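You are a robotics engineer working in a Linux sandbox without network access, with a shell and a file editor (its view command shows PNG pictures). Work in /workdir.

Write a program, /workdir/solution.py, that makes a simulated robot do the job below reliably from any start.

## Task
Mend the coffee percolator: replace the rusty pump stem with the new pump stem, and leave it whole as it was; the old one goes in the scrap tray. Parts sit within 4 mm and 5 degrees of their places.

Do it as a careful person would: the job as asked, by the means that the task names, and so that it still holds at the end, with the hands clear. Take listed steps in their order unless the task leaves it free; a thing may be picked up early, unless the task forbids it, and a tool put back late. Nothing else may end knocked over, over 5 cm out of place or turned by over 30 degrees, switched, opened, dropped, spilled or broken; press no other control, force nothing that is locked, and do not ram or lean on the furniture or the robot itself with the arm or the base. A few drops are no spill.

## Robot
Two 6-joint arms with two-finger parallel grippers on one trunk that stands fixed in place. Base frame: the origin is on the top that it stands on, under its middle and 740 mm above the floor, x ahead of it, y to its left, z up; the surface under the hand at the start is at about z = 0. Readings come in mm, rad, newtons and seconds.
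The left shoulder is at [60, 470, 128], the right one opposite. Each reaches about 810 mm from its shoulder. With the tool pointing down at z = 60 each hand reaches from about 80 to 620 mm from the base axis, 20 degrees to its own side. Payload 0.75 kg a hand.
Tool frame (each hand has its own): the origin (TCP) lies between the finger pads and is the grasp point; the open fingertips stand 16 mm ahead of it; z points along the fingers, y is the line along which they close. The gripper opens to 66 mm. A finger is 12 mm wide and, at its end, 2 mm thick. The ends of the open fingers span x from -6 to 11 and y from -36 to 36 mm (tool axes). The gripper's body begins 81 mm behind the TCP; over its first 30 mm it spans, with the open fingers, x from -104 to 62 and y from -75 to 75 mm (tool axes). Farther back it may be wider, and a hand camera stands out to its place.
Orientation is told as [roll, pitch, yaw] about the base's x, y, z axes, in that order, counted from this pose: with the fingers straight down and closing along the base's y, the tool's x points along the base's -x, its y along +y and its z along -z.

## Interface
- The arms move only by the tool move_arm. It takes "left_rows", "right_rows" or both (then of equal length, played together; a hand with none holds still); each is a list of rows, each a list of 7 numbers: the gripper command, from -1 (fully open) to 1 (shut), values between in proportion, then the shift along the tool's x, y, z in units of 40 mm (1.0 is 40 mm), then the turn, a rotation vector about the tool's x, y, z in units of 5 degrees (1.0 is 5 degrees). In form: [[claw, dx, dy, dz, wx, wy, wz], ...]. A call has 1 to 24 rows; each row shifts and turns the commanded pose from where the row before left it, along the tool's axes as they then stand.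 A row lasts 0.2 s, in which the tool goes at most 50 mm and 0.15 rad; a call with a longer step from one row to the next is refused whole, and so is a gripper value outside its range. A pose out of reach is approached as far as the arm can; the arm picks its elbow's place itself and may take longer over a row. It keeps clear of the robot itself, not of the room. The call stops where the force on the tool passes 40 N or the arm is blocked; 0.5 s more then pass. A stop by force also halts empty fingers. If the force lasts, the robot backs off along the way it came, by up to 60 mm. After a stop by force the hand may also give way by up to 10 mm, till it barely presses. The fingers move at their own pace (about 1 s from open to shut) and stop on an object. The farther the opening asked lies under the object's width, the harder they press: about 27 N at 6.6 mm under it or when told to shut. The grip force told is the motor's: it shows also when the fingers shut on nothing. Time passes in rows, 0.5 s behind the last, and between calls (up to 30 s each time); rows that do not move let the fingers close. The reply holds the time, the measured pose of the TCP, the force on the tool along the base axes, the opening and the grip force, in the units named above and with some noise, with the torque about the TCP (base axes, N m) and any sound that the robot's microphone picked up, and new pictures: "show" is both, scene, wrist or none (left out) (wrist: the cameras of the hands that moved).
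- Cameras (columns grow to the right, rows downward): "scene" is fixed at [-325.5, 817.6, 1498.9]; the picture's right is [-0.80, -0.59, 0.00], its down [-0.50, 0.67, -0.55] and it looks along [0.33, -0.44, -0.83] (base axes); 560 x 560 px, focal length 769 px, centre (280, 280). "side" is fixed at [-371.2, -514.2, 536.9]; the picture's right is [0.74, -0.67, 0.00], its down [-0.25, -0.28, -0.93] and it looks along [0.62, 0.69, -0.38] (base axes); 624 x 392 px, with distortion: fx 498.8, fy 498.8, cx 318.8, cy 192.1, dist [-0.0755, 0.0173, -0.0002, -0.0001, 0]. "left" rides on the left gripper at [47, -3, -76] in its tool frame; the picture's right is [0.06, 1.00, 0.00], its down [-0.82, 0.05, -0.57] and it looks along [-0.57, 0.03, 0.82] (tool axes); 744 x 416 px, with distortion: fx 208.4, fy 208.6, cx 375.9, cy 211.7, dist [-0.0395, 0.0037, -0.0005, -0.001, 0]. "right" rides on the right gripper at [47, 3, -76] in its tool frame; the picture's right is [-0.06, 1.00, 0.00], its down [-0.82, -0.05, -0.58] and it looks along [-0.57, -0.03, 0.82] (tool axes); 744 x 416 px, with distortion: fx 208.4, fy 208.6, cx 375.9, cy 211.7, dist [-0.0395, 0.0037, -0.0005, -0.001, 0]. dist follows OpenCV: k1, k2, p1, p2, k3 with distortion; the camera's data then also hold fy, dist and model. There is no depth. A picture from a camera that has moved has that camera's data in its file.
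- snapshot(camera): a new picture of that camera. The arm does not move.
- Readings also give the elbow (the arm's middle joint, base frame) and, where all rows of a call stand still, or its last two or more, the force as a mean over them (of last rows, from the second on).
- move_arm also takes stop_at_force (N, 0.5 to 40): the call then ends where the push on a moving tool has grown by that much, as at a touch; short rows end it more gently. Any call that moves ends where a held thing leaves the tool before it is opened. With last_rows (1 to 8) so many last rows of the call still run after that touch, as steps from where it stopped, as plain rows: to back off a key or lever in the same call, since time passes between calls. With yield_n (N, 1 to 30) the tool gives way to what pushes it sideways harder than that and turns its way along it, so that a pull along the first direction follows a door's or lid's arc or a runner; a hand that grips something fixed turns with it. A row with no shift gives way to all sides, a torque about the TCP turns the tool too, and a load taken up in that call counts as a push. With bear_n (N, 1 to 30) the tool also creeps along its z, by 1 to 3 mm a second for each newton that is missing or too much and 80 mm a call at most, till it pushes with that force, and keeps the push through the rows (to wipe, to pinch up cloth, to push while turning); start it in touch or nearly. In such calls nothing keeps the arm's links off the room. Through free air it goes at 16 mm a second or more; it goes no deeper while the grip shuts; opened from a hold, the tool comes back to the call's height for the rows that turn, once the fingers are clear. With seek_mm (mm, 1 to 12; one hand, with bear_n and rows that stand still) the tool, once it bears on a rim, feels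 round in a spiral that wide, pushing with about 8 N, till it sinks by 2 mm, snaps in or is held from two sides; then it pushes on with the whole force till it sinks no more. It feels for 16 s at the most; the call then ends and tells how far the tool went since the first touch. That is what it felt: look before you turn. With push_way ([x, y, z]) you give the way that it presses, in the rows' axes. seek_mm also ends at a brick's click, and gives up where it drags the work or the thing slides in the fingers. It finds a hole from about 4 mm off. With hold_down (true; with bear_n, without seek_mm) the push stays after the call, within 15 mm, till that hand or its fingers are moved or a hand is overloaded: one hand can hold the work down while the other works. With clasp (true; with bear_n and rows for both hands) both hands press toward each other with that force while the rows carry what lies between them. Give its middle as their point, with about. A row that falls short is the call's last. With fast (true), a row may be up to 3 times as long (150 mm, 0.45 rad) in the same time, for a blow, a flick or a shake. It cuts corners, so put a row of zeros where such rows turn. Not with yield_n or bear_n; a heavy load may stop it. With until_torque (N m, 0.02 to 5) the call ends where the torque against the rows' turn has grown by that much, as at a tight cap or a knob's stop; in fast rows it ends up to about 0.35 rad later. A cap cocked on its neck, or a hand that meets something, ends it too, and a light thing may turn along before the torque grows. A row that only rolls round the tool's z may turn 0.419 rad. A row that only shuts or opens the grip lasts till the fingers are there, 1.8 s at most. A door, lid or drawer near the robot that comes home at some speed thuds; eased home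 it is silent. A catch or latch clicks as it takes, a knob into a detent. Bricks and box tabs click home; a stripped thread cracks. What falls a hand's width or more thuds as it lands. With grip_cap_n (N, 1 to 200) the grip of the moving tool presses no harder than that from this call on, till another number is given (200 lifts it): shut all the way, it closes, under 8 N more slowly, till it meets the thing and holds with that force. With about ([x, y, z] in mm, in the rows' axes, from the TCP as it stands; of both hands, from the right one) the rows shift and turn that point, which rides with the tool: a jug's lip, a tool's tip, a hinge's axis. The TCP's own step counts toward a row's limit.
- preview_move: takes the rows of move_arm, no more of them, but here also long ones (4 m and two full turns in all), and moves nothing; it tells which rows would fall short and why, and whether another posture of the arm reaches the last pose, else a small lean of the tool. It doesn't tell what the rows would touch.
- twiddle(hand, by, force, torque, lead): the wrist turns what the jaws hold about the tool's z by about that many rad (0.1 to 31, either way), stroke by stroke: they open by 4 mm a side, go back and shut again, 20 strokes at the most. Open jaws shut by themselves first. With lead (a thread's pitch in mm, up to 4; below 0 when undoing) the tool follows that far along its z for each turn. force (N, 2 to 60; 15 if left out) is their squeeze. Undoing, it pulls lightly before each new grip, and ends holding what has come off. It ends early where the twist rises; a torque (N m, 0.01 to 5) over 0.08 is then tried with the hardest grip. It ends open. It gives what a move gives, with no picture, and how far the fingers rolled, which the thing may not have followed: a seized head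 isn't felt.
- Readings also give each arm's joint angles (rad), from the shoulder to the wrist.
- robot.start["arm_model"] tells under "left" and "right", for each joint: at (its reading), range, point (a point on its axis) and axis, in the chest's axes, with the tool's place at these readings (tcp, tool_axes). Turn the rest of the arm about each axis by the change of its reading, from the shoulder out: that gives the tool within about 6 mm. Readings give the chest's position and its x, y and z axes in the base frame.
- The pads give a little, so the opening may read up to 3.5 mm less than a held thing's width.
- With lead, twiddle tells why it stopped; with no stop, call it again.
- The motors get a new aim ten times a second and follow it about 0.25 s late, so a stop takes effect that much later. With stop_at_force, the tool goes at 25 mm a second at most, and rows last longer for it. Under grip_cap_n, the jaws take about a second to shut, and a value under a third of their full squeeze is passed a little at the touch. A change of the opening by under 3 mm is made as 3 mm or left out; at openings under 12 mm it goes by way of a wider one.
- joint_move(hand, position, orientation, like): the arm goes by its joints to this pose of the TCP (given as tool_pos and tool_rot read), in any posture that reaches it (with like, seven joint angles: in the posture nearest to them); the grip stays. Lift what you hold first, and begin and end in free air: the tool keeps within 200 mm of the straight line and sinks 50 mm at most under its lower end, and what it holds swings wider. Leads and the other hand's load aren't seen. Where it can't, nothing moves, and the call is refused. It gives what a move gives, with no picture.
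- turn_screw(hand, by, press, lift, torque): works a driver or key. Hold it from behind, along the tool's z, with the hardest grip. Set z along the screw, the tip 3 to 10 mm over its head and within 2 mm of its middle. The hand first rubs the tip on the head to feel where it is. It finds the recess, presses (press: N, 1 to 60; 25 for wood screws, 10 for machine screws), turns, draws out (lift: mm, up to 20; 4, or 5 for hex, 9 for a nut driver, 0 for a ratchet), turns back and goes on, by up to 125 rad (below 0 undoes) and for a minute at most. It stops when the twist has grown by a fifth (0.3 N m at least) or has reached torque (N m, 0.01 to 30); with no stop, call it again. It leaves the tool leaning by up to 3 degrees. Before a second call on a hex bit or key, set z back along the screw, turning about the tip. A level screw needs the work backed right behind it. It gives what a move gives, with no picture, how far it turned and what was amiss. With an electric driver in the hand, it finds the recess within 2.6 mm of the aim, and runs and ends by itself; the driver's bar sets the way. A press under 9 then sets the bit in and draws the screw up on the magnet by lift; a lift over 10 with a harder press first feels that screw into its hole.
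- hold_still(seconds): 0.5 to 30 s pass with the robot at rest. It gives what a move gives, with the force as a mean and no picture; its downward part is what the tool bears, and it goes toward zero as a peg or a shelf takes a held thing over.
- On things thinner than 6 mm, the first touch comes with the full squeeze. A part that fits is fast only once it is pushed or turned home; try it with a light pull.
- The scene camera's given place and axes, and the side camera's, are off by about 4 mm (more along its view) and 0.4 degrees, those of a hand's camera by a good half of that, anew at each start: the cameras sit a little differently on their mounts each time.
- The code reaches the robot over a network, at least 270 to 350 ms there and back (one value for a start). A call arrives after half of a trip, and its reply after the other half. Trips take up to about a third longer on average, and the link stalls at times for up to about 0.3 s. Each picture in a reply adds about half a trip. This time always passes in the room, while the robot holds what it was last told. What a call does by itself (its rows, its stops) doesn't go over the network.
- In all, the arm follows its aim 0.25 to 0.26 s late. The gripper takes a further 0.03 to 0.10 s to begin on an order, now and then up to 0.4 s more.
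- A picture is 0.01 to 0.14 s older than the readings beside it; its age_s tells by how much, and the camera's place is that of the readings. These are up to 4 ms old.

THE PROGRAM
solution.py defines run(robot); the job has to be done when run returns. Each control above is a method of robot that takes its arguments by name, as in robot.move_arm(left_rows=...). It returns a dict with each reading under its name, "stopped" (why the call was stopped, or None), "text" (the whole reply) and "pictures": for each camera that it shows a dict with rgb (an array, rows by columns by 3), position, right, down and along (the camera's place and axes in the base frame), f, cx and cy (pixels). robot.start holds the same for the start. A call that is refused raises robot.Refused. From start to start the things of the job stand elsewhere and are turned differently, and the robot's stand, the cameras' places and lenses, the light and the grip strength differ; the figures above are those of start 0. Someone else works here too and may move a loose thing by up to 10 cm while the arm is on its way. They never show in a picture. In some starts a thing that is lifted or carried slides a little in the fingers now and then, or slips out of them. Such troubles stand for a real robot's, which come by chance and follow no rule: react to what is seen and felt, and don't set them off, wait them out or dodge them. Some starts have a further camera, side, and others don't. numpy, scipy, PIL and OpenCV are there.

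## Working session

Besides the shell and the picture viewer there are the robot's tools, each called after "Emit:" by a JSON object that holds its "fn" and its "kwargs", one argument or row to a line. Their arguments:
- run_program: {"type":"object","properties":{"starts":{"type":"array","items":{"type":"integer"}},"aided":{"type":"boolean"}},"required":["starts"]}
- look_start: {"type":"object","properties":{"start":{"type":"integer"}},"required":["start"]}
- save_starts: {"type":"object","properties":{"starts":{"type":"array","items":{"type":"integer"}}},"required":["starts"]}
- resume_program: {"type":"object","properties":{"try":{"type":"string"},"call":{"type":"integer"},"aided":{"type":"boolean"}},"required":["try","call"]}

Start 0 reads:
time: 0.0
left_tool_pos: [333.0, 115.6, 267.2]
left_tool_rot: [0.014, 0.01, -0.005]
left_wrist_force: [-0.1, -0.1, 0.2]
left_wrist_torque: [0.04, -0.02, 0.01]
left_grip_width: 65.9
left_grip_force: 0.1
left_joint angles: [0.915, 0.36, 0.0, 0.942, 0.0, 1.855, 0.908]
left_elbow: [158.0, 342.1, 387.8]
right_tool_pos: [318.1, -152.6, 267.8]
right_tool_rot: [-0.011, 0.011, 0.006]
right_wrist_force: [-0.4, 0.7, 0.7]
right_wrist_torque: [-0.01, 0.03, -0.01]
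right_grip_width: 65.9
right_grip_force: 0.1
right_joint angles: [0.888, 0.199, 0.0, 1.18, 0.002, 1.778, 0.881]
right_elbow: [134.1, -379.1, 409.9]
chest position: [0.1, -0.1, 128.2]
chest axes: [[1.0, 0.0004, 0.0], [-0.0004, 1.0, 0.0], [0.0, 0.0, 1.0]]
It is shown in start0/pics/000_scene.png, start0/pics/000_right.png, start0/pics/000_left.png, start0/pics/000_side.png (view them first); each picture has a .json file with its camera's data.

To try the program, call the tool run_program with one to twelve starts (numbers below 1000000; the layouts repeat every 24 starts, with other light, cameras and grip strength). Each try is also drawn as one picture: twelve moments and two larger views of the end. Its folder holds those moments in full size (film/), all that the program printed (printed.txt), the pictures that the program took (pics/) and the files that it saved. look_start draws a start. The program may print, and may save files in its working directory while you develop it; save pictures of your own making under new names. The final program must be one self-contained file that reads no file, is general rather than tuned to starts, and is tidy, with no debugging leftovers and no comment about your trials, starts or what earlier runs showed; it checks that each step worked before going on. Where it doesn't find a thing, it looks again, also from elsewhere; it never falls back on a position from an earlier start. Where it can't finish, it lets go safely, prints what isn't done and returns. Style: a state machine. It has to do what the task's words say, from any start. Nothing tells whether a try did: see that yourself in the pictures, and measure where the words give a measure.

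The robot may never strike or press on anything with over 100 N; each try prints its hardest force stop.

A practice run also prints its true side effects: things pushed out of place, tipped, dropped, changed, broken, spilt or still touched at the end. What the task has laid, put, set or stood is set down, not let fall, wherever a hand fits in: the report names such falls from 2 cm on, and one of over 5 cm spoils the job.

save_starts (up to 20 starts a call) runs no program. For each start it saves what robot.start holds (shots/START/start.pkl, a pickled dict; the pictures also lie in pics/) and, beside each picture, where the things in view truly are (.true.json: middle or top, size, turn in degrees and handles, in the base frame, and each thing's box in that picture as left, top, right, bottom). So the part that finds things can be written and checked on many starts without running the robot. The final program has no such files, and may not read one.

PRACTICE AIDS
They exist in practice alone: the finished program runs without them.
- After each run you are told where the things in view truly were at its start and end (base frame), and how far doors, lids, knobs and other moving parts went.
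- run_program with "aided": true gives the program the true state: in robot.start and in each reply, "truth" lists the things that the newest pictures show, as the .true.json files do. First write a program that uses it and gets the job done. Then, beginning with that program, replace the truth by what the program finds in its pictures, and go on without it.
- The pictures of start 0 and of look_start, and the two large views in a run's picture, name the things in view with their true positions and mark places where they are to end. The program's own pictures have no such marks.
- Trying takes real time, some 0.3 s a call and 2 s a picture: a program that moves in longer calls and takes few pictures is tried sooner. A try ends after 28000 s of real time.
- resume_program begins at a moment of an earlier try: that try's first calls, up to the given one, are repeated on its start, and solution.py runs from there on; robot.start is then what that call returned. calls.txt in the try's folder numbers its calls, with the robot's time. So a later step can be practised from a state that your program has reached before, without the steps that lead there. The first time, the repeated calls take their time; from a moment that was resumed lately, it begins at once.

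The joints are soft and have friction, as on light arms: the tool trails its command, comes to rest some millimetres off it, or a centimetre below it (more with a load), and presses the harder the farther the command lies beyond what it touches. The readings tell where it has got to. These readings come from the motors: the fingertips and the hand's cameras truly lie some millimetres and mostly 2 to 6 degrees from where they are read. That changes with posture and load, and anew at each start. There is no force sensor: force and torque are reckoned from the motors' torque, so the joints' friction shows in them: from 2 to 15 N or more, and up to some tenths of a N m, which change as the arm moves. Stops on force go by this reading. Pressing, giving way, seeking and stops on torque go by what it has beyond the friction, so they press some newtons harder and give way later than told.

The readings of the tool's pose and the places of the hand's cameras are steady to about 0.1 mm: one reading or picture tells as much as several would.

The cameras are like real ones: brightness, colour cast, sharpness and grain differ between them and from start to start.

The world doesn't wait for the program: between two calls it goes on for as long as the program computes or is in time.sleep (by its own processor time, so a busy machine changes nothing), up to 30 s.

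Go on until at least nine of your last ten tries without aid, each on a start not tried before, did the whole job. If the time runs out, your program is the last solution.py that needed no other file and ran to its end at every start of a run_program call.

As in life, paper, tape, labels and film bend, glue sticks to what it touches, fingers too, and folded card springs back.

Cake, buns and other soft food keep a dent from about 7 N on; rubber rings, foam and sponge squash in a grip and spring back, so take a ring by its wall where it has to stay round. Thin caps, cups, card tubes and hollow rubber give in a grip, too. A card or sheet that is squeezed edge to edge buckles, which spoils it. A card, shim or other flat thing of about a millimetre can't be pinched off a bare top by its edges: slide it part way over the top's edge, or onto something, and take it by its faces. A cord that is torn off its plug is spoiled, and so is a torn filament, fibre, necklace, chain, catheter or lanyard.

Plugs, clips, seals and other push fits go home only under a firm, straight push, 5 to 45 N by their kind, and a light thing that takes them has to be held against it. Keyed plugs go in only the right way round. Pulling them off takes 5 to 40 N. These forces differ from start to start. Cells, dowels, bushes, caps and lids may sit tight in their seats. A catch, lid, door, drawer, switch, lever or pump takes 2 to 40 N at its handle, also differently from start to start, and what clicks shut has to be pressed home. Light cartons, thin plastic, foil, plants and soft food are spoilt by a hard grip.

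```bash
cd /workdir; ls -laR . | head -60; cat start0/pics/*.json; nproc; free -g; python3 -c "import cv2, scipy, numpy; print(cv2.__version__, scipy.__version__, numpy.__version__)"
```

```text
.:
total 16
drwxr-xr-x  4 agent agent 4096 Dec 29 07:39 .
drwxr-xr-x 22 root  root  4096 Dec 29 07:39 ..
drwxr-xr-x  2 agent agent 4096 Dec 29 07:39 pics
drwxr-xr-x  3 agent agent 4096 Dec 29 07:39 start0

./pics:
total 8
drwxr-xr-x 2 agent agent 4096 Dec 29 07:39 .
drwxr-xr-x 4 agent agent 4096 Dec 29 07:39 ..

./start0:
total 12
drwxr-xr-x 3 agent agent 4096 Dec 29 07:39 .
drwxr-xr-x 4 agent agent 4096 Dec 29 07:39 ..
drwxr-xr-x 2 agent agent 4096 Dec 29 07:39 pics

./start0/pics:
total 1644
drwxr-xr-x 2 agent agent   4096 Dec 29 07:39 .
drwxr-xr-x 3 agent agent   4096 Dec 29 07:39 ..
-rw-r--r-- 1 agent agent    274 Jan  1  1970 000_left.json
-rw-r--r-- 1 agent agent 425634 Jan  1  1970 000_left.png
-rw-r--r-- 1 agent agent    274 Jan  1  1970 000_right.json
-rw-r--r-- 1 agent agent 433418 Jan  1  1970 000_right.png
-rw-r--r-- 1 agent agent    198 Jan  1  1970 000_scene.json
-rw-r--r-- 1 agent agent 457235 Jan  1  1970 000_scene.png
-rw-r--r-- 1 agent agent    277 Jan  1  1970 000_side.json
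-rw-r--r-- 1 agent agent 338395 Jan  1  1970 000_side.png
{"position": [286.9, 111.8, 343.6], "right": [-0.0541, 0.9984, 0.0141], "down": [0.8222, 0.0365, 0.5681], "along": [0.5667, 0.0423, -0.8228], "f": 208.4, "cx": 375.9, "cy": 211.7, "fy": 208.6, "dist": [-0.0395, 0.0037, -0.0005, -0.001, 0], "model": "radial", "age_s": 0.091}{"position": [272.4, -148.1, 344.1], "right": [0.0544, 0.9985, -0.0109], "down": [0.8222, -0.0385, 0.5679], "along": [0.5665, -0.04, -0.823], "f": 208.4, "cx": 375.9, "cy": 211.7, "fy": 208.6, "dist": [-0.0395, 0.0037, -0.0005, -0.001, 0], "model": "radial", "age_s": 0.091}{"position": [-325.5, 817.6, 1498.9], "right": [-0.8046, -0.5938, 0.0], "down": [-0.4951, 0.6709, -0.5521], "along": [0.3279, -0.4442, -0.8338], "f": 769.3, "cx": 280.0, "cy": 280.0, "age_s": 0.105}{"position": [-371.2, -514.2, 536.9], "right": [0.7441, -0.6681, 0.0], "down": [-0.2519, -0.2806, -0.9262], "along": [0.6188, 0.6891, -0.3771], "f": 498.8, "cx": 318.8, "cy": 192.1, "fy": 498.8, "dist": [-0.0755, 0.0173, -0.0002, -0.0001, 0], "model": "radial", "age_s": 0.096}2
               total        used        free      shared  buff/cache   available
Mem:               3           0           3           0           0           3
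Swap:              0           0           0
4.12.0 1.16.1 2.3.5
```

View /workdir/start0/pics/000_scene.png

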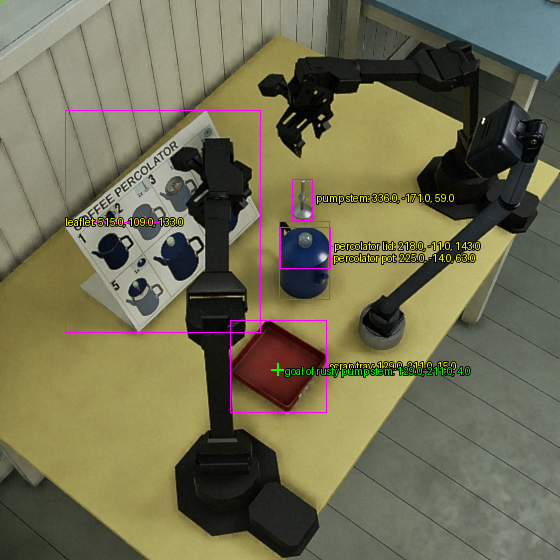

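View /workdir/start0/pics/000_right.png

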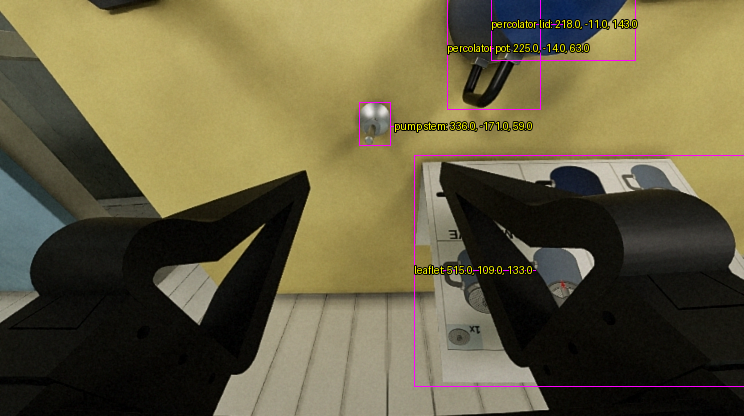

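View /workdir/start0/pics/000_left.png

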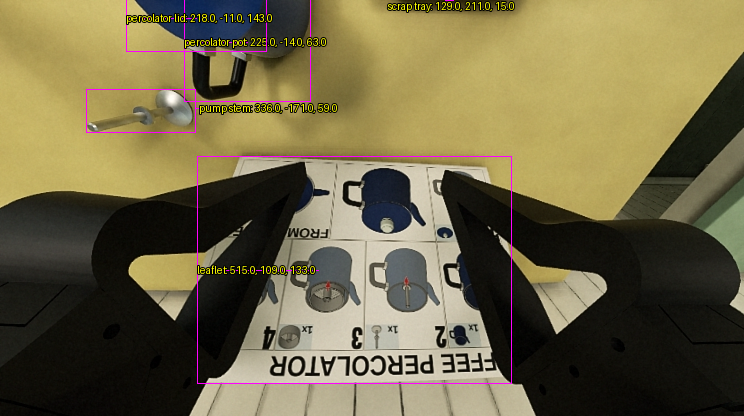

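View /workdir/start0/pics/000_side.png

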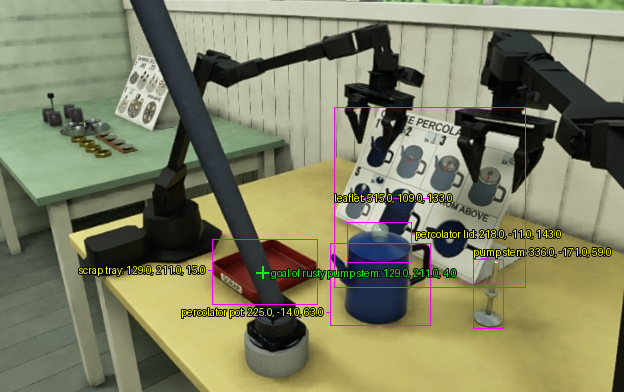

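Emit:
{"fn": "save_starts", "kwargs": {
  "starts": [0,1,2,3,4,5,6,7,8,9,10,11]
}}

```text
shots/0: start.pkl, pics/000_scene.true.json, pics/000_right.true.json, pics/000_left.true.json, pics/000_side.true.json
shots/1: start.pkl, pics/000_scene.true.json, pics/000_right.true.json, pics/000_left.true.json, pics/000_side.true.json
shots/2: start.pkl, pics/000_scene.true.json, pics/000_right.true.json, pics/000_left.true.json, pics/000_side.true.json
shots/3: start.pkl, pics/000_scene.true.json, pics/000_right.true.json, pics/000_left.true.json, pics/000_side.true.json
shots/4: start.pkl, pics/000_scene.true.json, pics/000_right.true.json, pics/000_left.true.json, pics/000_side.true.json
shots/5: start.pkl, pics/000_scene.true.json, pics/000_right.true.json, pics/000_left.true.json, pics/000_side.true.json
shots/6: start.pkl, pics/000_scene.true.json, pics/000_right.true.json, pics/000_left.true.json, pics/000_side.true.json
shots/7: start.pkl, pics/000_scene.true.json, pics/000_right.true.json, pics/000_left.true.json, pics/000_side.true.json
shots/8: start.pkl, pics/000_scene.true.json, pics/000_right.true.json, pics/000_left.true.json, pics/000_side.true.json
shots/9: start.pkl, pics/000_scene.true.json, pics/000_right.true.json, pics/000_left.true.json, pics/000_side.true.json
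shots/10: start.pkl, pics/000_scene.true.json, pics/000_right.true.json, pics/000_left.true.json, pics/000_side.true.json
shots/11: start.pkl, pics/000_scene.true.json, pics/000_right.true.json, pics/000_left.true.json, pics/000_side.true.json
```

Emit:
{"fn": "save_starts", "kwargs": {
  "starts": [12,13,14,15,16,17,18,19,20,21,22,23]
}}

```text
shots/12: start.pkl, pics/000_scene.true.json, pics/000_right.true.json, pics/000_left.true.json, pics/000_side.true.json
shots/13: start.pkl, pics/000_scene.true.json, pics/000_right.true.json, pics/000_left.true.json, pics/000_side.true.json
shots/14: start.pkl, pics/000_scene.true.json, pics/000_right.true.json, pics/000_left.true.json, pics/000_side.true.json
shots/15: start.pkl, pics/000_scene.true.json, pics/000_right.true.json, pics/000_left.true.json, pics/000_side.true.json
shots/16: start.pkl, pics/000_scene.true.json, pics/000_right.true.json, pics/000_left.true.json, pics/000_side.true.json
shots/17: start.pkl, pics/000_scene.true.json, pics/000_right.true.json, pics/000_left.true.json, pics/000_side.true.json
shots/18: start.pkl, pics/000_scene.true.json, pics/000_right.true.json, pics/000_left.true.json, pics/000_side.true.json
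shots/19: start.pkl, pics/000_scene.true.json, pics/000_right.true.json, pics/000_left.true.json, pics/000_side.true.json
shots/20: start.pkl, pics/000_scene.true.json, pics/000_right.true.json, pics/000_left.true.json, pics/000_side.true.json
shots/21: start.pkl, pics/000_scene.true.json, pics/000_right.true.json, pics/000_left.true.json, pics/000_side.true.json
shots/22: start.pkl, pics/000_scene.true.json, pics/000_right.true.json, pics/000_left.true.json, pics/000_side.true.json
shots/23: start.pkl, pics/000_scene.true.json, pics/000_right.true.json, pics/000_left.true.json, pics/000_side.true.json
```

```bash
cd /workdir; ls -R shots/0; cat shots/0/pics/000_scene.true.json; echo; python3 -c "
import pickle
d=pickle.load(open('shots/0/start.pkl','rb'))
for k,v in d.items():
    if k=='pictures':
        for c,p in v.items(): print(c,{a:(b if a!='rgb' else b.shape) for a,b in p.items()})
    else: print(k,v)
"
```

```text
shots/0:
pics
start.pkl

shots/0/pics:
000_left.json
000_left.png
000_left.true.json
000_right.json
000_right.png
000_right.true.json
000_scene.json
000_scene.png
000_scene.true.json
000_side.json
000_side.png
000_side.true.json
{"time_s": 0.0, "things": [{"name": "percolator pot", "centre": [225.0, -14.0, 63.0], "size": [199.0, 116.0, 125.0], "yaw": -22.0, "tilt": 0, "foot_top_z": [0.0, 125.0], "box": [279, 221, 329, 299]}, {"name": "pump stem", "centre": [336.0, -171.0, 59.0], "size": [50.0, 50.0, 118.0], "yaw": 172.0, "tilt": 0, "foot_top_z": [0.0, 118.0], "box": [292, 179, 312, 220]}, {"name": "percolator lid", "centre": [218.0, -11.0, 143.0], "size": [109.0, 109.0, 49.0], "yaw": -22.0, "tilt": 0, "foot_top_z": [118.0, 167.0], "box": [280, 227, 330, 268]}, {"name": "perc scrap", "top": [129.0, 211.0, 4.0], "size": [144.0, 154.0], "yaw": -89.0},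 {"name": "leaflet", "centre": [515.0, 109.0, 133.0], "size": [420.0, 193.0, 265.0], "yaw": -93.0, "tilt": 0, "foot_top_z": [0.0, 265.0], "box": [65, 110, 260, 332]}, {"name": "scrap tray", "centre": [129.0, 211.0, 15.0], "size": [150.0, 160.0, 30.0], "yaw": -89.0, "tilt": 0, "foot_top_z": [0.0, 30.0], "box": [230, 320, 326, 412]}]}
stopped None
text time: 0.0
left_tool_pos: [333.0, 115.6, 267.2]
left_tool_rot: [0.014, 0.01, -0.005]
left_wrist_force: [-0.1, -0.1, 0.2]
left_wrist_torque: [0.04, -0.02, 0.01]
left_grip_width: 65.9
left_grip_force: 0.1
left_joint angles: [0.915, 0.36, 0.0, 0.942, 0.0, 1.855, 0.908]
left_elbow: [158.0, 342.1, 387.8]
right_tool_pos: [318.1, -152.6, 267.8]
right_tool_rot: [-0.011, 0.011, 0.006]
right_wrist_force: [-0.4, 0.7, 0.7]
right_wrist_torque: [-0.01, 0.03, -0.01]
right_grip_width: 65.9
right_grip_force: 0.1
right_joint angles: [0.888, 0.199, 0.0, 1.18, 0.002, 1.778, 0.881]
right_elbow: [134.1, -379.1, 409.9]
chest position: [0.1, -0.1, 128.2]
chest axes: [[1.0, 0.0004, 0.0], [-0.0004, 1.0, 0.0], [0.0, 0.0, 1.0]]
time 0.0
left_tool_pos [333.0, 115.6, 267.2]
left_tool_rot [0.014, 0.01, -0.005]
left_wrist_force [-0.1, -0.1, 0.2]
left_wrist_torque [0.04, -0.02, 0.01]
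left_grip_width 65.9
left_grip_force 0.1
left_joint angles [0.915, 0.36, 0.0, 0.942, 0.0, 1.855, 0.908]
left_elbow [158.0, 342.1, 387.8]
right_tool_pos [318.1, -152.6, 267.8]
right_tool_rot [-0.011, 0.011, 0.006]
right_wrist_force [-0.4, 0.7, 0.7]
right_wrist_torque [-0.01, 0.03, -0.01]
right_grip_width 65.9
right_grip_force 0.1
right_joint angles [0.888, 0.199, 0.0, 1.18, 0.002, 1.778, 0.881]
right_elbow [134.1, -379.1, 409.9]
chest position [0.1, -0.1, 128.2]
chest axes [[1.0, 0.0004, 0.0], [-0.0004, 1.0, 0.0], [0.0, 0.0, 1.0]]
scene {'position': array([-325.5,  817.6, 1498.9]), 'right': array([-0.8046, -0.5938,  0.    ]), 'down': array([-0.4951,  0.6709, -0.5521]), 'along': array([ 0.3279, -0.4442, -0.8338]), 'f': 769.3, 'cx': 280.0, 'cy': 280.0, 'age_s': 0.105, 'rgb': (560, 560, 3)}
right {'position': array([ 272.4, -148.1,  344.1]), 'right': array([ 0.0544,  0.9985, -0.0109]), 'down': array([ 0.8222, -0.0385,  0.5679]), 'along': array([ 0.5665, -0.04  , -0.823 ]), 'f': 208.4, 'cx': 375.9, 'cy': 211.7, 'fy': 208.6, 'dist': array([-0.0395,  0.0037, -0.0005, -0.001 ,  0.    ]), 'model': 'radial', 'age_s': 0.091, 'rgb': (416, 744, 3)}
left {'position': array([286.9, 111.8, 343.6]), 'right': array([-0.0541,  0.9984,  0.0141]), 'down': array([0.8222, 0.0365, 0.5681]), 'along': array([ 0.5667,  0.0423, -0.8228]), 'f': 208.4, 'cx': 375.9, 'cy': 211.7, 'fy': 208.6, 'dist': array([-0.0395,  0.0037, -0.0005, -0.001 ,  0.    ]), 'model': 'radial', 'age_s': 0.091, 'rgb': (416, 744, 3)}
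side {'position': array([-371.2, -514.2,  536.9]), 'right': array([ 0.7441, -0.6681,  0.    ]), 'down': array([-0.2519, -0.2806, -0.9262]), 'along': array([ 0.6188,  0.6891, -0.3771]), 'f': 498.8, 'cx': 318.8, 'cy': 192.1, 'fy': 498.8, 'dist': array([-0.0755,  0.0173, -0.0002, -0.0001,  0.    ]), 'model': 'radial', 'age_s': 0.096, 'rgb': (392, 624, 3)}
arm_model {'left': {'at': [0.91403, 0.36041, 0.0, 0.94318, 0.00087, 1.85546, 0.90757], 'range': [[-3.05433, 3.05433], [-1.81514, 1.22173], [0.0, 0.0], [0.03491, 3.10669], [-3.05433, 3.05433], [-1.8326, 2.19911], [-3.05433, 3.05433]], 'point': [[60.0, 470.0, -48.0], [60.0, 470.0, 0.0], [60.0, 470.0, 0.0], [158.6, 342.1, 259.8], [276.4, 189.3, 312.6], [335.3, 112.9, 339.0], [334.1, 114.3, 234.3]], 'axis': [[0.0, 0.0, -1.0], [0.7919, 0.6106, 0.0], [0.0, 0.0, 0.0], [0.7919, 0.6106, 0.0], [-0.5889, 0.7638, -0.2641], [0.7921, 0.6104, -0.0008], [0.0112, -0.0133, 0.9998]], 'slides': [False, False, False, False, False, False, False], 'tcp': [333.1, 115.6, 139.3], 'tool_axes': [[-0.9999, 0.0057, 0.0105], [0.0059, 0.9999, 0.0132], [-0.0104, 0.0133, -0.9999]]}, 'right': {'at': [0.8875, 0.19897, 0.0, 1.18019, 0.00192, 1.77779, 0.88139], 'range': [[-3.05433, 3.05433], [-1.81514, 1.22173], [0.0, 0.0], [0.03491, 3.10669], [-3.05433, 3.05433], [-1.8326, 2.19911], [-3.05433, 3.05433]], 'point': [[60.0, -470.0, -48.0], [60.0, -470.0, 0.0], [60.0, -470.0, 0.0], [134.3, -378.7, 282.3], [258.3, -226.5, 320.4], [320.2, -150.3, 339.5], [319.1, -151.5, 234.7]], 'axis': [[0.0, 0.0, 1.0], [-0.7755, 0.6313, 0.0], [0.0, 0.0, 0.0], [-0.7755, 0.6313, 0.0], [0.6198, 0.7613, 0.1904], [-0.7757, 0.631, 0.0019], [-0.0112, -0.0107, -0.9999]], 'slides': [False, False, False, False, False, False, False], 'tcp': [318.1, -152.5, 139.7], 'tool_axes': [[-0.9999, -0.0057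, 0.0105], [-0.0058, 0.9999, -0.0106], [-0.0104, -0.0107, -0.9999]]}}
```

```bash
cd /workdir; python3 -c "
import json,pickle
for s in range(24):
    t=json.load(open(f'shots/{s}/pics/000_scene.true.json'))
    d=pickle.load(open(f'shots/{s}/start.pkl','rb'))
    print(s, list(d['pictures']), d['left_tool_pos'], d['right_tool_pos'], d['pictures']['scene']['position'], d['arm_model']['left']['point'][1], d['chest position'])
    for x in t['things']:
        print('    ',x['name'],x.get('centre',x.get('top')),x['size'],x['yaw'],x.get('foot_top_z'))
"
python3 -c "
from PIL import Image
import numpy as np
for k in range(2):
    W=Image.new('RGB',(560*4,560*3))
    for i in range(12):
        W.paste(Image.open(f'/workdir/shots/{k*12+i}/pics/000_scene.png'),(560*(i%4),560*(i//4)))
    W.save(f'/workdir/pics/scenes{k}.png')
"
```

```text
0 ['scene', 'right', 'left', 'side'] [333.0, 115.6, 267.2] [318.1, -152.6, 267.8] [-325.5  817.6 1498.9] [60.0, 470.0, 0.0] [0.1, -0.1, 128.2]
     percolator pot [225.0, -14.0, 63.0] [199.0, 116.0, 125.0] -22.0 [0.0, 125.0]
     pump stem [336.0, -171.0, 59.0] [50.0, 50.0, 118.0] 172.0 [0.0, 118.0]
     percolator lid [218.0, -11.0, 143.0] [109.0, 109.0, 49.0] -22.0 [118.0, 167.0]
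     perc scrap [129.0, 211.0, 4.0] [144.0, 154.0] -89.0 None
     leaflet [515.0, 109.0, 133.0] [420.0, 193.0, 265.0] -93.0 [0.0, 265.0]
     scrap tray [129.0, 211.0, 15.0] [150.0, 160.0, 30.0] -89.0 [0.0, 30.0]
1 ['scene', 'right', 'left', 'side'] [287.4, 26.2, 266.6] [278.8, -218.2, 298.4] [-195.4  661.9 1163.8] [60.0, 470.0, 0.0] [0.2, -0.1, 128.1]
     percolator pot [142.0, -75.0, 63.0] [199.0, 116.0, 125.0] -81.0 [0.0, 125.0]
     pump stem [347.0, -188.0, 59.0] [50.0, 50.0, 118.0] 172.0 [0.0, 118.0]
     percolator lid [141.0, -67.0, 143.0] [109.0, 109.0, 49.0] -81.0 [118.0, 167.0]
     perc scrap [161.0, 190.0, 4.0] [144.0, 154.0] -92.0 None
     scrap tray [161.0, 190.0, 15.0] [150.0, 160.0, 30.0] -92.0 [0.0, 30.0]
     leaflet [586.0, 97.0, 133.0] [420.0, 193.0, 265.0] -100.0 [0.0, 265.0]
2 ['scene', 'right', 'left', 'side'] [324.9, 138.0, 267.4] [324.9, -138.3, 267.4] [-290.1 -239.7  576. ] [60.0, 470.0, 0.0] [0.1, -0.1, 128.0]
     percolator pot [290.0, 9.0, 63.0] [199.0, 116.0, 125.0] -130.0 [0.0, 125.0]
     pump stem [284.0, -158.0, 59.0] [50.0, 50.0, 118.0] 2.0 [0.0, 118.0]
     percolator lid [295.0, 16.0, 143.0] [109.0, 109.0, 49.0] -130.0 [118.0, 167.0]
     perc scrap [371.0, 236.0, 4.0] [144.0, 154.0] -76.0 None
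     scrap tray [371.0, 236.0, 15.0] [150.0, 160.0, 30.0] -76.0 [0.0, 30.0]
     leaflet [650.0, -19.0, 133.0] [420.0, 193.0, 265.0] -107.0 [0.0, 265.0]
3 ['scene', 'right', 'left', 'side'] [332.0, 118.9, 267.6] [263.1, -116.9, 306.0] [-690.9 -804.7 1061. ] [60.0, 470.0, 0.0] [0.1, 0.0, 128.1]
     percolator pot [176.0, -33.0, 63.0] [199.0, 116.0, 125.0] -100.0 [0.0, 125.0]
     pump stem [363.0, -29.0, 59.0] [50.0, 50.0, 118.0] 134.0 [0.0, 118.0]
     percolator lid [178.0, -25.0, 143.0] [109.0, 109.0, 49.0] -100.0 [118.0, 167.0]
     perc scrap [237.0, 257.0, 4.0] [144.0, 154.0] -112.0 None
     scrap tray [237.0, 257.0, 15.0] [150.0, 160.0, 30.0] -112.0 [0.0, 30.0]
     leaflet [592.0, 46.0, 133.0] [420.0, 193.0, 265.0] -107.0 [0.0, 265.0]
4 ['scene', 'right', 'left', 'side'] [316.7, 154.9, 268.4] [279.0, -72.3, 267.5] [-273.2  579.  1122.1] [60.0, 470.0, 0.0] [-0.0, -0.1, 128.0]
     percolator pot [157.0, 3.0, 63.0] [199.0, 116.0, 125.0] -87.0 [0.0, 125.0]
     pump stem [302.0, -144.0, 59.0] [50.0, 50.0, 118.0] -168.0 [0.0, 118.0]
     percolator lid [156.0, 11.0, 143.0] [109.0, 109.0, 49.0] -87.0 [118.0, 167.0]
     perc scrap [212.0, 247.0, 4.0] [144.0, 154.0] -88.0 None
     scrap tray [212.0, 247.0, 15.0] [150.0, 160.0, 30.0] -88.0 [0.0, 30.0]
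     leaflet [628.0, 129.0, 133.0] [420.0, 193.0, 265.0] -73.0 [0.0, 265.0]
5 ['scene', 'right', 'left', 'side'] [333.4, 115.2, 267.5] [263.1, -118.7, 290.1] [-336.5 -468.   710.5] [60.0, 470.0, 0.0] [-0.0, 0.0, 128.0]
     percolator pot [173.0, -4.0, 63.0] [199.0, 116.0, 125.0] -157.0 [0.0, 125.0]
     pump stem [195.0, -265.0, 59.0] [50.0, 50.0, 118.0] -178.0 [0.0, 118.0]
     percolator lid [180.0, 0.0, 143.0] [109.0, 109.0, 49.0] -157.0 [118.0, 167.0]
     perc scrap [94.0, 231.0, 4.0] [144.0, 154.0] -99.0 None
     leaflet [461.0, 59.0, 133.0] [420.0, 193.0, 265.0] -99.0 [0.0, 265.0]
     scrap tray [94.0, 231.0, 15.0] [150.0, 160.0, 30.0] -99.0 [0.0, 30.0]
6 ['scene', 'right', 'left', 'side'] [282.0, 62.0, 266.9] [283.7, -211.5, 319.5] [-13.8 627.3 767.2] [60.0, 470.0, 0.0] [0.0, 0.1, 128.0]
     percolator pot [289.0, -121.0, 63.0] [199.0, 116.0, 125.0] -80.0 [0.0, 125.0]
     pump stem [142.0, -46.0, 59.0] [50.0, 50.0, 118.0] 29.0 [0.0, 118.0]
     percolator lid [288.0, -113.0, 143.0] [109.0, 109.0, 49.0] -80.0 [118.0, 167.0]
     perc scrap [288.0, 205.0, 4.0] [144.0, 154.0] -99.0 None
     scrap tray [288.0, 205.0, 15.0] [150.0, 160.0, 30.0] -99.0 [0.0, 30.0]
     leaflet [532.0, 111.0, 133.0] [420.0, 193.0, 265.0] -91.0 [0.0, 265.0]
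7 ['scene', 'right', 'left', 'side'] [292.8, 408.6, 310.3] [300.7, -470.1, 325.1] [-266.  -367.  1005.7] [60.0, 470.0, 0.0] [-0.1, 0.0, 127.9]
     percolator pot [158.0, 189.0, 63.0] [199.0, 116.0, 125.0] -43.0 [0.0, 125.0]
     pump stem [233.0, 14.0, 59.0] [50.0, 50.0, 118.0] -30.0 [0.0, 118.0]
     percolator lid [152.0, 195.0, 143.0] [109.0, 109.0, 49.0] -43.0 [118.0, 167.0]
     perc scrap [287.0, 425.0, 4.0] [144.0, 154.0] -110.0 None
     scrap tray [287.0, 425.0, 15.0] [150.0, 160.0, 30.0] -110.0 [0.0, 30.0]
     leaflet [420.0, 44.0, 133.0] [420.0, 193.0, 265.0] -92.0 [0.0, 265.0]
8 ['scene', 'right', 'left', 'side'] [286.4, 34.8, 266.9] [291.0, -199.5, 295.7] [ -26.7 -503.8  741.6] [60.0, 470.0, 0.0] [0.1, 0.1, 128.0]
     percolator pot [208.0, -118.0, 63.0] [199.0, 116.0, 125.0] -142.0 [0.0, 125.0]
     pump stem [380.0, -94.0, 59.0] [50.0, 50.0, 118.0] -77.0 [0.0, 118.0]
     percolator lid [214.0, -113.0, 143.0] [109.0, 109.0, 49.0] -142.0 [118.0, 167.0]
     perc scrap [278.0, 246.0, 4.0] [144.0, 154.0] -66.0 None
     scrap tray [278.0, 246.0, 15.0] [150.0, 160.0, 30.0] -66.0 [0.0, 30.0]
     leaflet [578.0, 21.0, 133.0] [420.0, 193.0, 265.0] -82.0 [0.0, 265.0]
9 ['scene', 'right', 'left', 'side'] [298.9, 292.1, 322.3] [300.8, -470.7, 325.0] [ 668.4 -468.4  805.4] [60.0, 470.0, 0.0] [-0.1, -0.1, 128.0]
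     percolator pot [214.0, 109.0, 63.0] [199.0, 116.0, 125.0] 52.0 [0.0, 125.0]
     pump stem [13.0, 186.0, 59.0] [50.0, 50.0, 118.0] 93.0 [0.0, 118.0]
     percolator lid [209.0, 102.0, 143.0] [109.0, 109.0, 49.0] 52.0 [118.0, 167.0]
     perc scrap [89.0, -206.0, 4.0] [144.0, 154.0] 97.0 None
10 ['scene', 'right', 'left', 'side'] [318.5, 312.6, 268.9] [287.6, -29.4, 266.9] [-364.9 1045.  1357.4] [60.0, 470.0, 0.0] [0.2, 0.1, 128.1]
     percolator pot [190.0, 54.0, 63.0] [199.0, 116.0, 125.0] -106.0 [0.0, 125.0]
     pump stem [339.0, -138.0, 59.0] [50.0, 50.0, 118.0] 131.0 [0.0, 118.0]
     percolator lid [192.0, 62.0, 143.0] [109.0, 109.0, 49.0] -106.0 [118.0, 167.0]
     perc scrap [288.0, 339.0, 4.0] [144.0, 154.0] -74.0 None
     scrap tray [288.0, 339.0, 15.0] [150.0, 160.0, 30.0] -74.0 [0.0, 30.0]
     leaflet [557.0, 192.0, 133.0] [420.0, 193.0, 265.0] -96.0 [0.0, 265.0]
11 ['scene', 'right', 'left', 'side'] [279.5, 70.5, 267.5] [294.0, -196.7, 316.8] [-418.7  528.7  670.2] [60.0, 470.0, 0.0] [-0.1, 0.1, 128.0]
     percolator pot [297.0, -96.0, 63.0] [199.0, 116.0, 125.0] -111.0 [0.0, 125.0]
     pump stem [93.0, -59.0, 59.0] [50.0, 50.0, 118.0] 10.0 [0.0, 118.0]
     percolator lid [300.0, -88.0, 143.0] [109.0, 109.0, 49.0] -111.0 [118.0, 167.0]
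     perc scrap [157.0, 212.0, 4.0] [144.0, 154.0] -103.0 None
     scrap tray [157.0, 212.0, 15.0] [150.0, 160.0, 30.0] -103.0 [0.0, 30.0]
     leaflet [594.0, -112.0, 133.0] [420.0, 193.0, 265.0] -79.0 [0.0, 265.0]
12 ['scene', 'right', 'left', 'side'] [325.7, 136.1, 267.4] [333.5, -115.4, 267.3] [-735.3 -572.  1355.9] [60.0, 470.0, 0.0] [-0.0, -0.0, 128.0]
     percolator pot [174.0, -5.0, 63.0] [199.0, 116.0, 125.0] -61.0 [0.0, 125.0]
     pump stem [289.0, -204.0, 59.0] [50.0, 50.0, 118.0] 47.0 [0.0, 118.0]
     percolator lid [170.0, 2.0, 143.0] [109.0, 109.0, 49.0] -61.0 [118.0, 167.0]
     perc scrap [194.0, 229.0, 4.0] [144.0, 154.0] -78.0 None
     scrap tray [194.0, 229.0, 15.0] [150.0, 160.0, 30.0] -78.0 [0.0, 30.0]
     leaflet [610.0, -157.0, 133.0] [420.0, 193.0, 265.0] -102.0 [0.0, 265.0]
13 ['scene', 'right', 'left', 'side'] [288.7, 336.4, 343.5] [300.5, -470.5, 325.2] [-201.5 -622.1  802.7] [60.0, 470.0, 0.0] [-0.1, 0.0, 128.0]
     percolator pot [127.0, 192.0, 63.0] [199.0, 116.0, 125.0] -114.0 [0.0, 125.0]
     pump stem [272.0, 157.0, 59.0] [50.0, 50.0, 118.0] -152.0 [0.0, 118.0]
     percolator lid [130.0, 199.0, 143.0] [109.0, 109.0, 49.0] -114.0 [118.0, 167.0]
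     perc scrap [357.0, 306.0, 4.0] [144.0, 154.0] -68.0 None
     scrap tray [357.0, 306.0, 15.0] [150.0, 160.0, 30.0] -68.0 [0.0, 30.0]
14 ['scene', 'right', 'left', 'side'] [281.7, 62.1, 267.1] [304.9, -178.3, 268.4] [-284.8 -459.   717.3] [60.0, 470.0, 0.0] [0.0, -0.0, 128.2]
     percolator pot [364.0, -76.0, 63.0] [199.0, 116.0, 125.0] -100.0 [0.0, 125.0]
     pump stem [159.0, -134.0, 59.0] [50.0, 50.0, 118.0] 50.0 [0.0, 118.0]
     percolator lid [365.0, -68.0, 143.0] [109.0, 109.0, 49.0] -100.0 [118.0, 167.0]
     perc scrap [353.0, 164.0, 4.0] [144.0, 154.0] -83.0 None
     scrap tray [353.0, 164.0, 15.0] [150.0, 160.0, 30.0] -83.0 [0.0, 30.0]
     leaflet [616.0, -69.0, 133.0] [420.0, 193.0, 265.0] -91.0 [0.0, 265.0]
15 ['scene', 'right', 'left', 'side'] [300.6, 470.7, 324.8] [326.1, -440.6, 333.8] [-172.1 -589.7  845.4] [60.0, 470.0, 0.0] [-0.0, 0.0, 128.1]
     percolator pot [116.0, -162.0, 63.0] [199.0, 116.0, 125.0] -89.0 [0.0, 125.0]
     pump stem [264.0, -160.0, 59.0] [50.0, 50.0, 118.0] -176.0 [0.0, 118.0]
     percolator lid [115.0, -154.0, 143.0] [109.0, 109.0, 49.0] -89.0 [118.0, 167.0]
     perc scrap [167.0, 145.0, 4.0] [144.0, 154.0] -62.0 None
16 ['scene', 'right', 'left', 'side'] [333.8, 114.7, 267.4] [320.7, -147.3, 268.1] [-235.5 -872.4  849. ] [60.0, 470.0, 0.0] [0.1, -0.1, 127.9]
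     percolator pot [212.0, -33.0, 63.0] [199.0, 116.0, 125.0] -73.0 [0.0, 125.0]
     pump stem [213.0, -217.0, 59.0] [50.0, 50.0, 118.0] 96.0 [0.0, 118.0]
     percolator lid [210.0, -25.0, 143.0] [109.0, 109.0, 49.0] -73.0 [118.0, 167.0]
     perc scrap [312.0, 193.0, 4.0] [144.0, 154.0] -79.0 None
     scrap tray [312.0, 193.0, 15.0] [150.0, 160.0, 30.0] -79.0 [0.0, 30.0]
     leaflet [635.0, -137.0, 133.0] [420.0, 193.0, 265.0] -100.0 [0.0, 265.0]
17 ['scene', 'right', 'left', 'side'] [342.0, 239.9, 268.7] [286.7, -35.4, 266.8] [ -152.5 -1009.4  1287.7] [60.0, 470.0, 0.0] [0.0, -0.2, 128.0]
     percolator pot [210.0, 33.0, 63.0] [199.0, 116.0, 125.0] -95.0 [0.0, 125.0]
     pump stem [387.0, -72.0, 59.0] [50.0, 50.0, 118.0] 86.0 [0.0, 118.0]
     percolator lid [211.0, 41.0, 143.0] [109.0, 109.0, 49.0] -95.0 [118.0, 167.0]
     perc scrap [237.0, 314.0, 4.0] [144.0, 154.0] -80.0 None
     scrap tray [237.0, 314.0, 15.0] [150.0, 160.0, 30.0] -80.0 [0.0, 30.0]
     leaflet [607.0, 10.0, 133.0] [420.0, 193.0, 265.0] -87.0 [0.0, 265.0]
18 ['scene', 'right', 'left', 'side'] [259.7, 125.8, 301.4] [279.0, -73.3, 267.2] [-226.7 -872.4 1404.9] [60.0, 470.0, 0.0] [0.1, -0.0, 127.9]
     percolator pot [170.0, -10.0, 63.0] [199.0, 116.0, 125.0] -133.0 [0.0, 125.0]
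     pump stem [379.0, -106.0, 59.0] [50.0, 50.0, 118.0] -177.0 [0.0, 118.0]
     percolator lid [176.0, -4.0, 143.0] [109.0, 109.0, 49.0] -133.0 [118.0, 167.0]
     perc scrap [141.0, 244.0, 4.0] [144.0, 154.0] -81.0 None
     leaflet [545.0, 23.0, 133.0] [420.0, 193.0, 265.0] -87.0 [0.0, 265.0]
     scrap tray [141.0, 244.0, 15.0] [150.0, 160.0, 30.0] -81.0 [0.0, 30.0]
19 ['scene', 'right', 'left', 'side'] [309.4, 170.7, 268.3] [280.1, -67.6, 266.7] [-169.2 -301.7  872.5] [60.0, 470.0, 0.0] [-0.1, 0.0, 128.0]
     percolator pot [253.0, 4.0, 63.0] [199.0, 116.0, 125.0] -74.0 [0.0, 125.0]
     pump stem [294.0, -183.0, 59.0] [50.0, 50.0, 118.0] -4.0 [0.0, 118.0]
     percolator lid [250.0, 12.0, 143.0] [109.0, 109.0, 49.0] -74.0 [118.0, 167.0]
     perc scrap [165.0, 250.0, 4.0] [144.0, 154.0] -90.0 None
     scrap tray [165.0, 250.0, 15.0] [150.0, 160.0, 30.0] -90.0 [0.0, 30.0]
     leaflet [554.0, 50.0, 133.0] [420.0, 193.0, 265.0] -107.0 [0.0, 265.0]
20 ['scene', 'right', 'left', 'side'] [301.2, 184.6, 268.5] [336.3, -107.7, 267.2] [ -65.  -589.8 1183.6] [60.0, 470.0, 0.0] [-0.1, -0.0, 128.1]
     percolator pot [297.0, 27.0, 63.0] [199.0, 116.0, 125.0] -148.0 [0.0, 125.0]
     pump stem [424.0, -163.0, 59.0] [50.0, 50.0, 118.0] 103.0 [0.0, 118.0]
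     percolator lid [304.0, 31.0, 143.0] [109.0, 109.0, 49.0] -148.0 [118.0, 167.0]
     perc scrap [263.0, 247.0, 4.0] [144.0, 154.0] -107.0 None
     scrap tray [263.0, 247.0, 15.0] [150.0, 160.0, 30.0] -107.0 [0.0, 30.0]
     leaflet [639.0, -141.0, 133.0] [420.0, 193.0, 265.0] -98.0 [0.0, 265.0]
21 ['scene', 'right', 'left', 'side'] [258.9, 129.2, 302.3] [319.2, -150.2, 267.8] [-110.6 -366.6  845.1] [60.0, 470.0, 0.0] [0.1, -0.1, 128.0]
     percolator pot [143.0, -20.0, 63.0] [199.0, 116.0, 125.0] -88.0 [0.0, 125.0]
     pump stem [283.0, -200.0, 59.0] [50.0, 50.0, 118.0] 56.0 [0.0, 118.0]
     percolator lid [143.0, -12.0, 143.0] [109.0, 109.0, 49.0] -88.0 [118.0, 167.0]
     perc scrap [268.0, 254.0, 4.0] [144.0, 154.0] -103.0 None
     scrap tray [268.0, 254.0, 15.0] [150.0, 160.0, 30.0] -103.0 [0.0, 30.0]
     leaflet [533.0, 84.0, 133.0] [420.0, 193.0, 265.0] -93.0 [0.0, 265.0]
22 ['scene', 'right', 'left', 'side'] [331.1, 310.3, 268.7] [300.9, -470.3, 324.9] [-350.8  558.8 1118. ] [60.0, 470.0, 0.0] [-0.1, 0.1, 128.0]
     percolator pot [203.0, 49.0, 63.0] [199.0, 116.0, 125.0] -61.0 [0.0, 125.0]
     pump stem [238.0, -122.0, 59.0] [50.0, 50.0, 118.0] -102.0 [0.0, 118.0]
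     percolator lid [199.0, 57.0, 143.0] [109.0, 109.0, 49.0] -61.0 [118.0, 167.0]
     perc scrap [242.0, 263.0, 4.0] [144.0, 154.0] -87.0 None
     scrap tray [242.0, 263.0, 15.0] [150.0, 160.0, 30.0] -87.0 [0.0, 30.0]
     leaflet [572.0, 121.0, 133.0] [420.0, 193.0, 265.0] -72.0 [0.0, 265.0]
23 ['scene', 'right', 'left', 'side'] [276.4, 82.8, 307.0] [309.7, -169.6, 305.9] [-301.7 -949.4 1275.6] [60.0, 470.0, 0.0] [-0.0, 0.1, 128.1]
     percolator pot [178.0, -63.0, 63.0] [199.0, 116.0, 125.0] -77.0 [0.0, 125.0]
     pump stem [345.0, -13.0, 59.0] [50.0, 50.0, 118.0] -101.0 [0.0, 118.0]
     percolator lid [176.0, -55.0, 143.0] [109.0, 109.0, 49.0] -77.0 [118.0, 167.0]
     perc scrap [183.0, 198.0, 4.0] [144.0, 154.0] -102.0 None
     leaflet [524.0, 46.0, 133.0] [420.0, 193.0, 265.0] -81.0 [0.0, 265.0]
     scrap tray [183.0, 198.0, 15.0] [150.0, 160.0, 30.0] -102.0 [0.0, 30.0]
```

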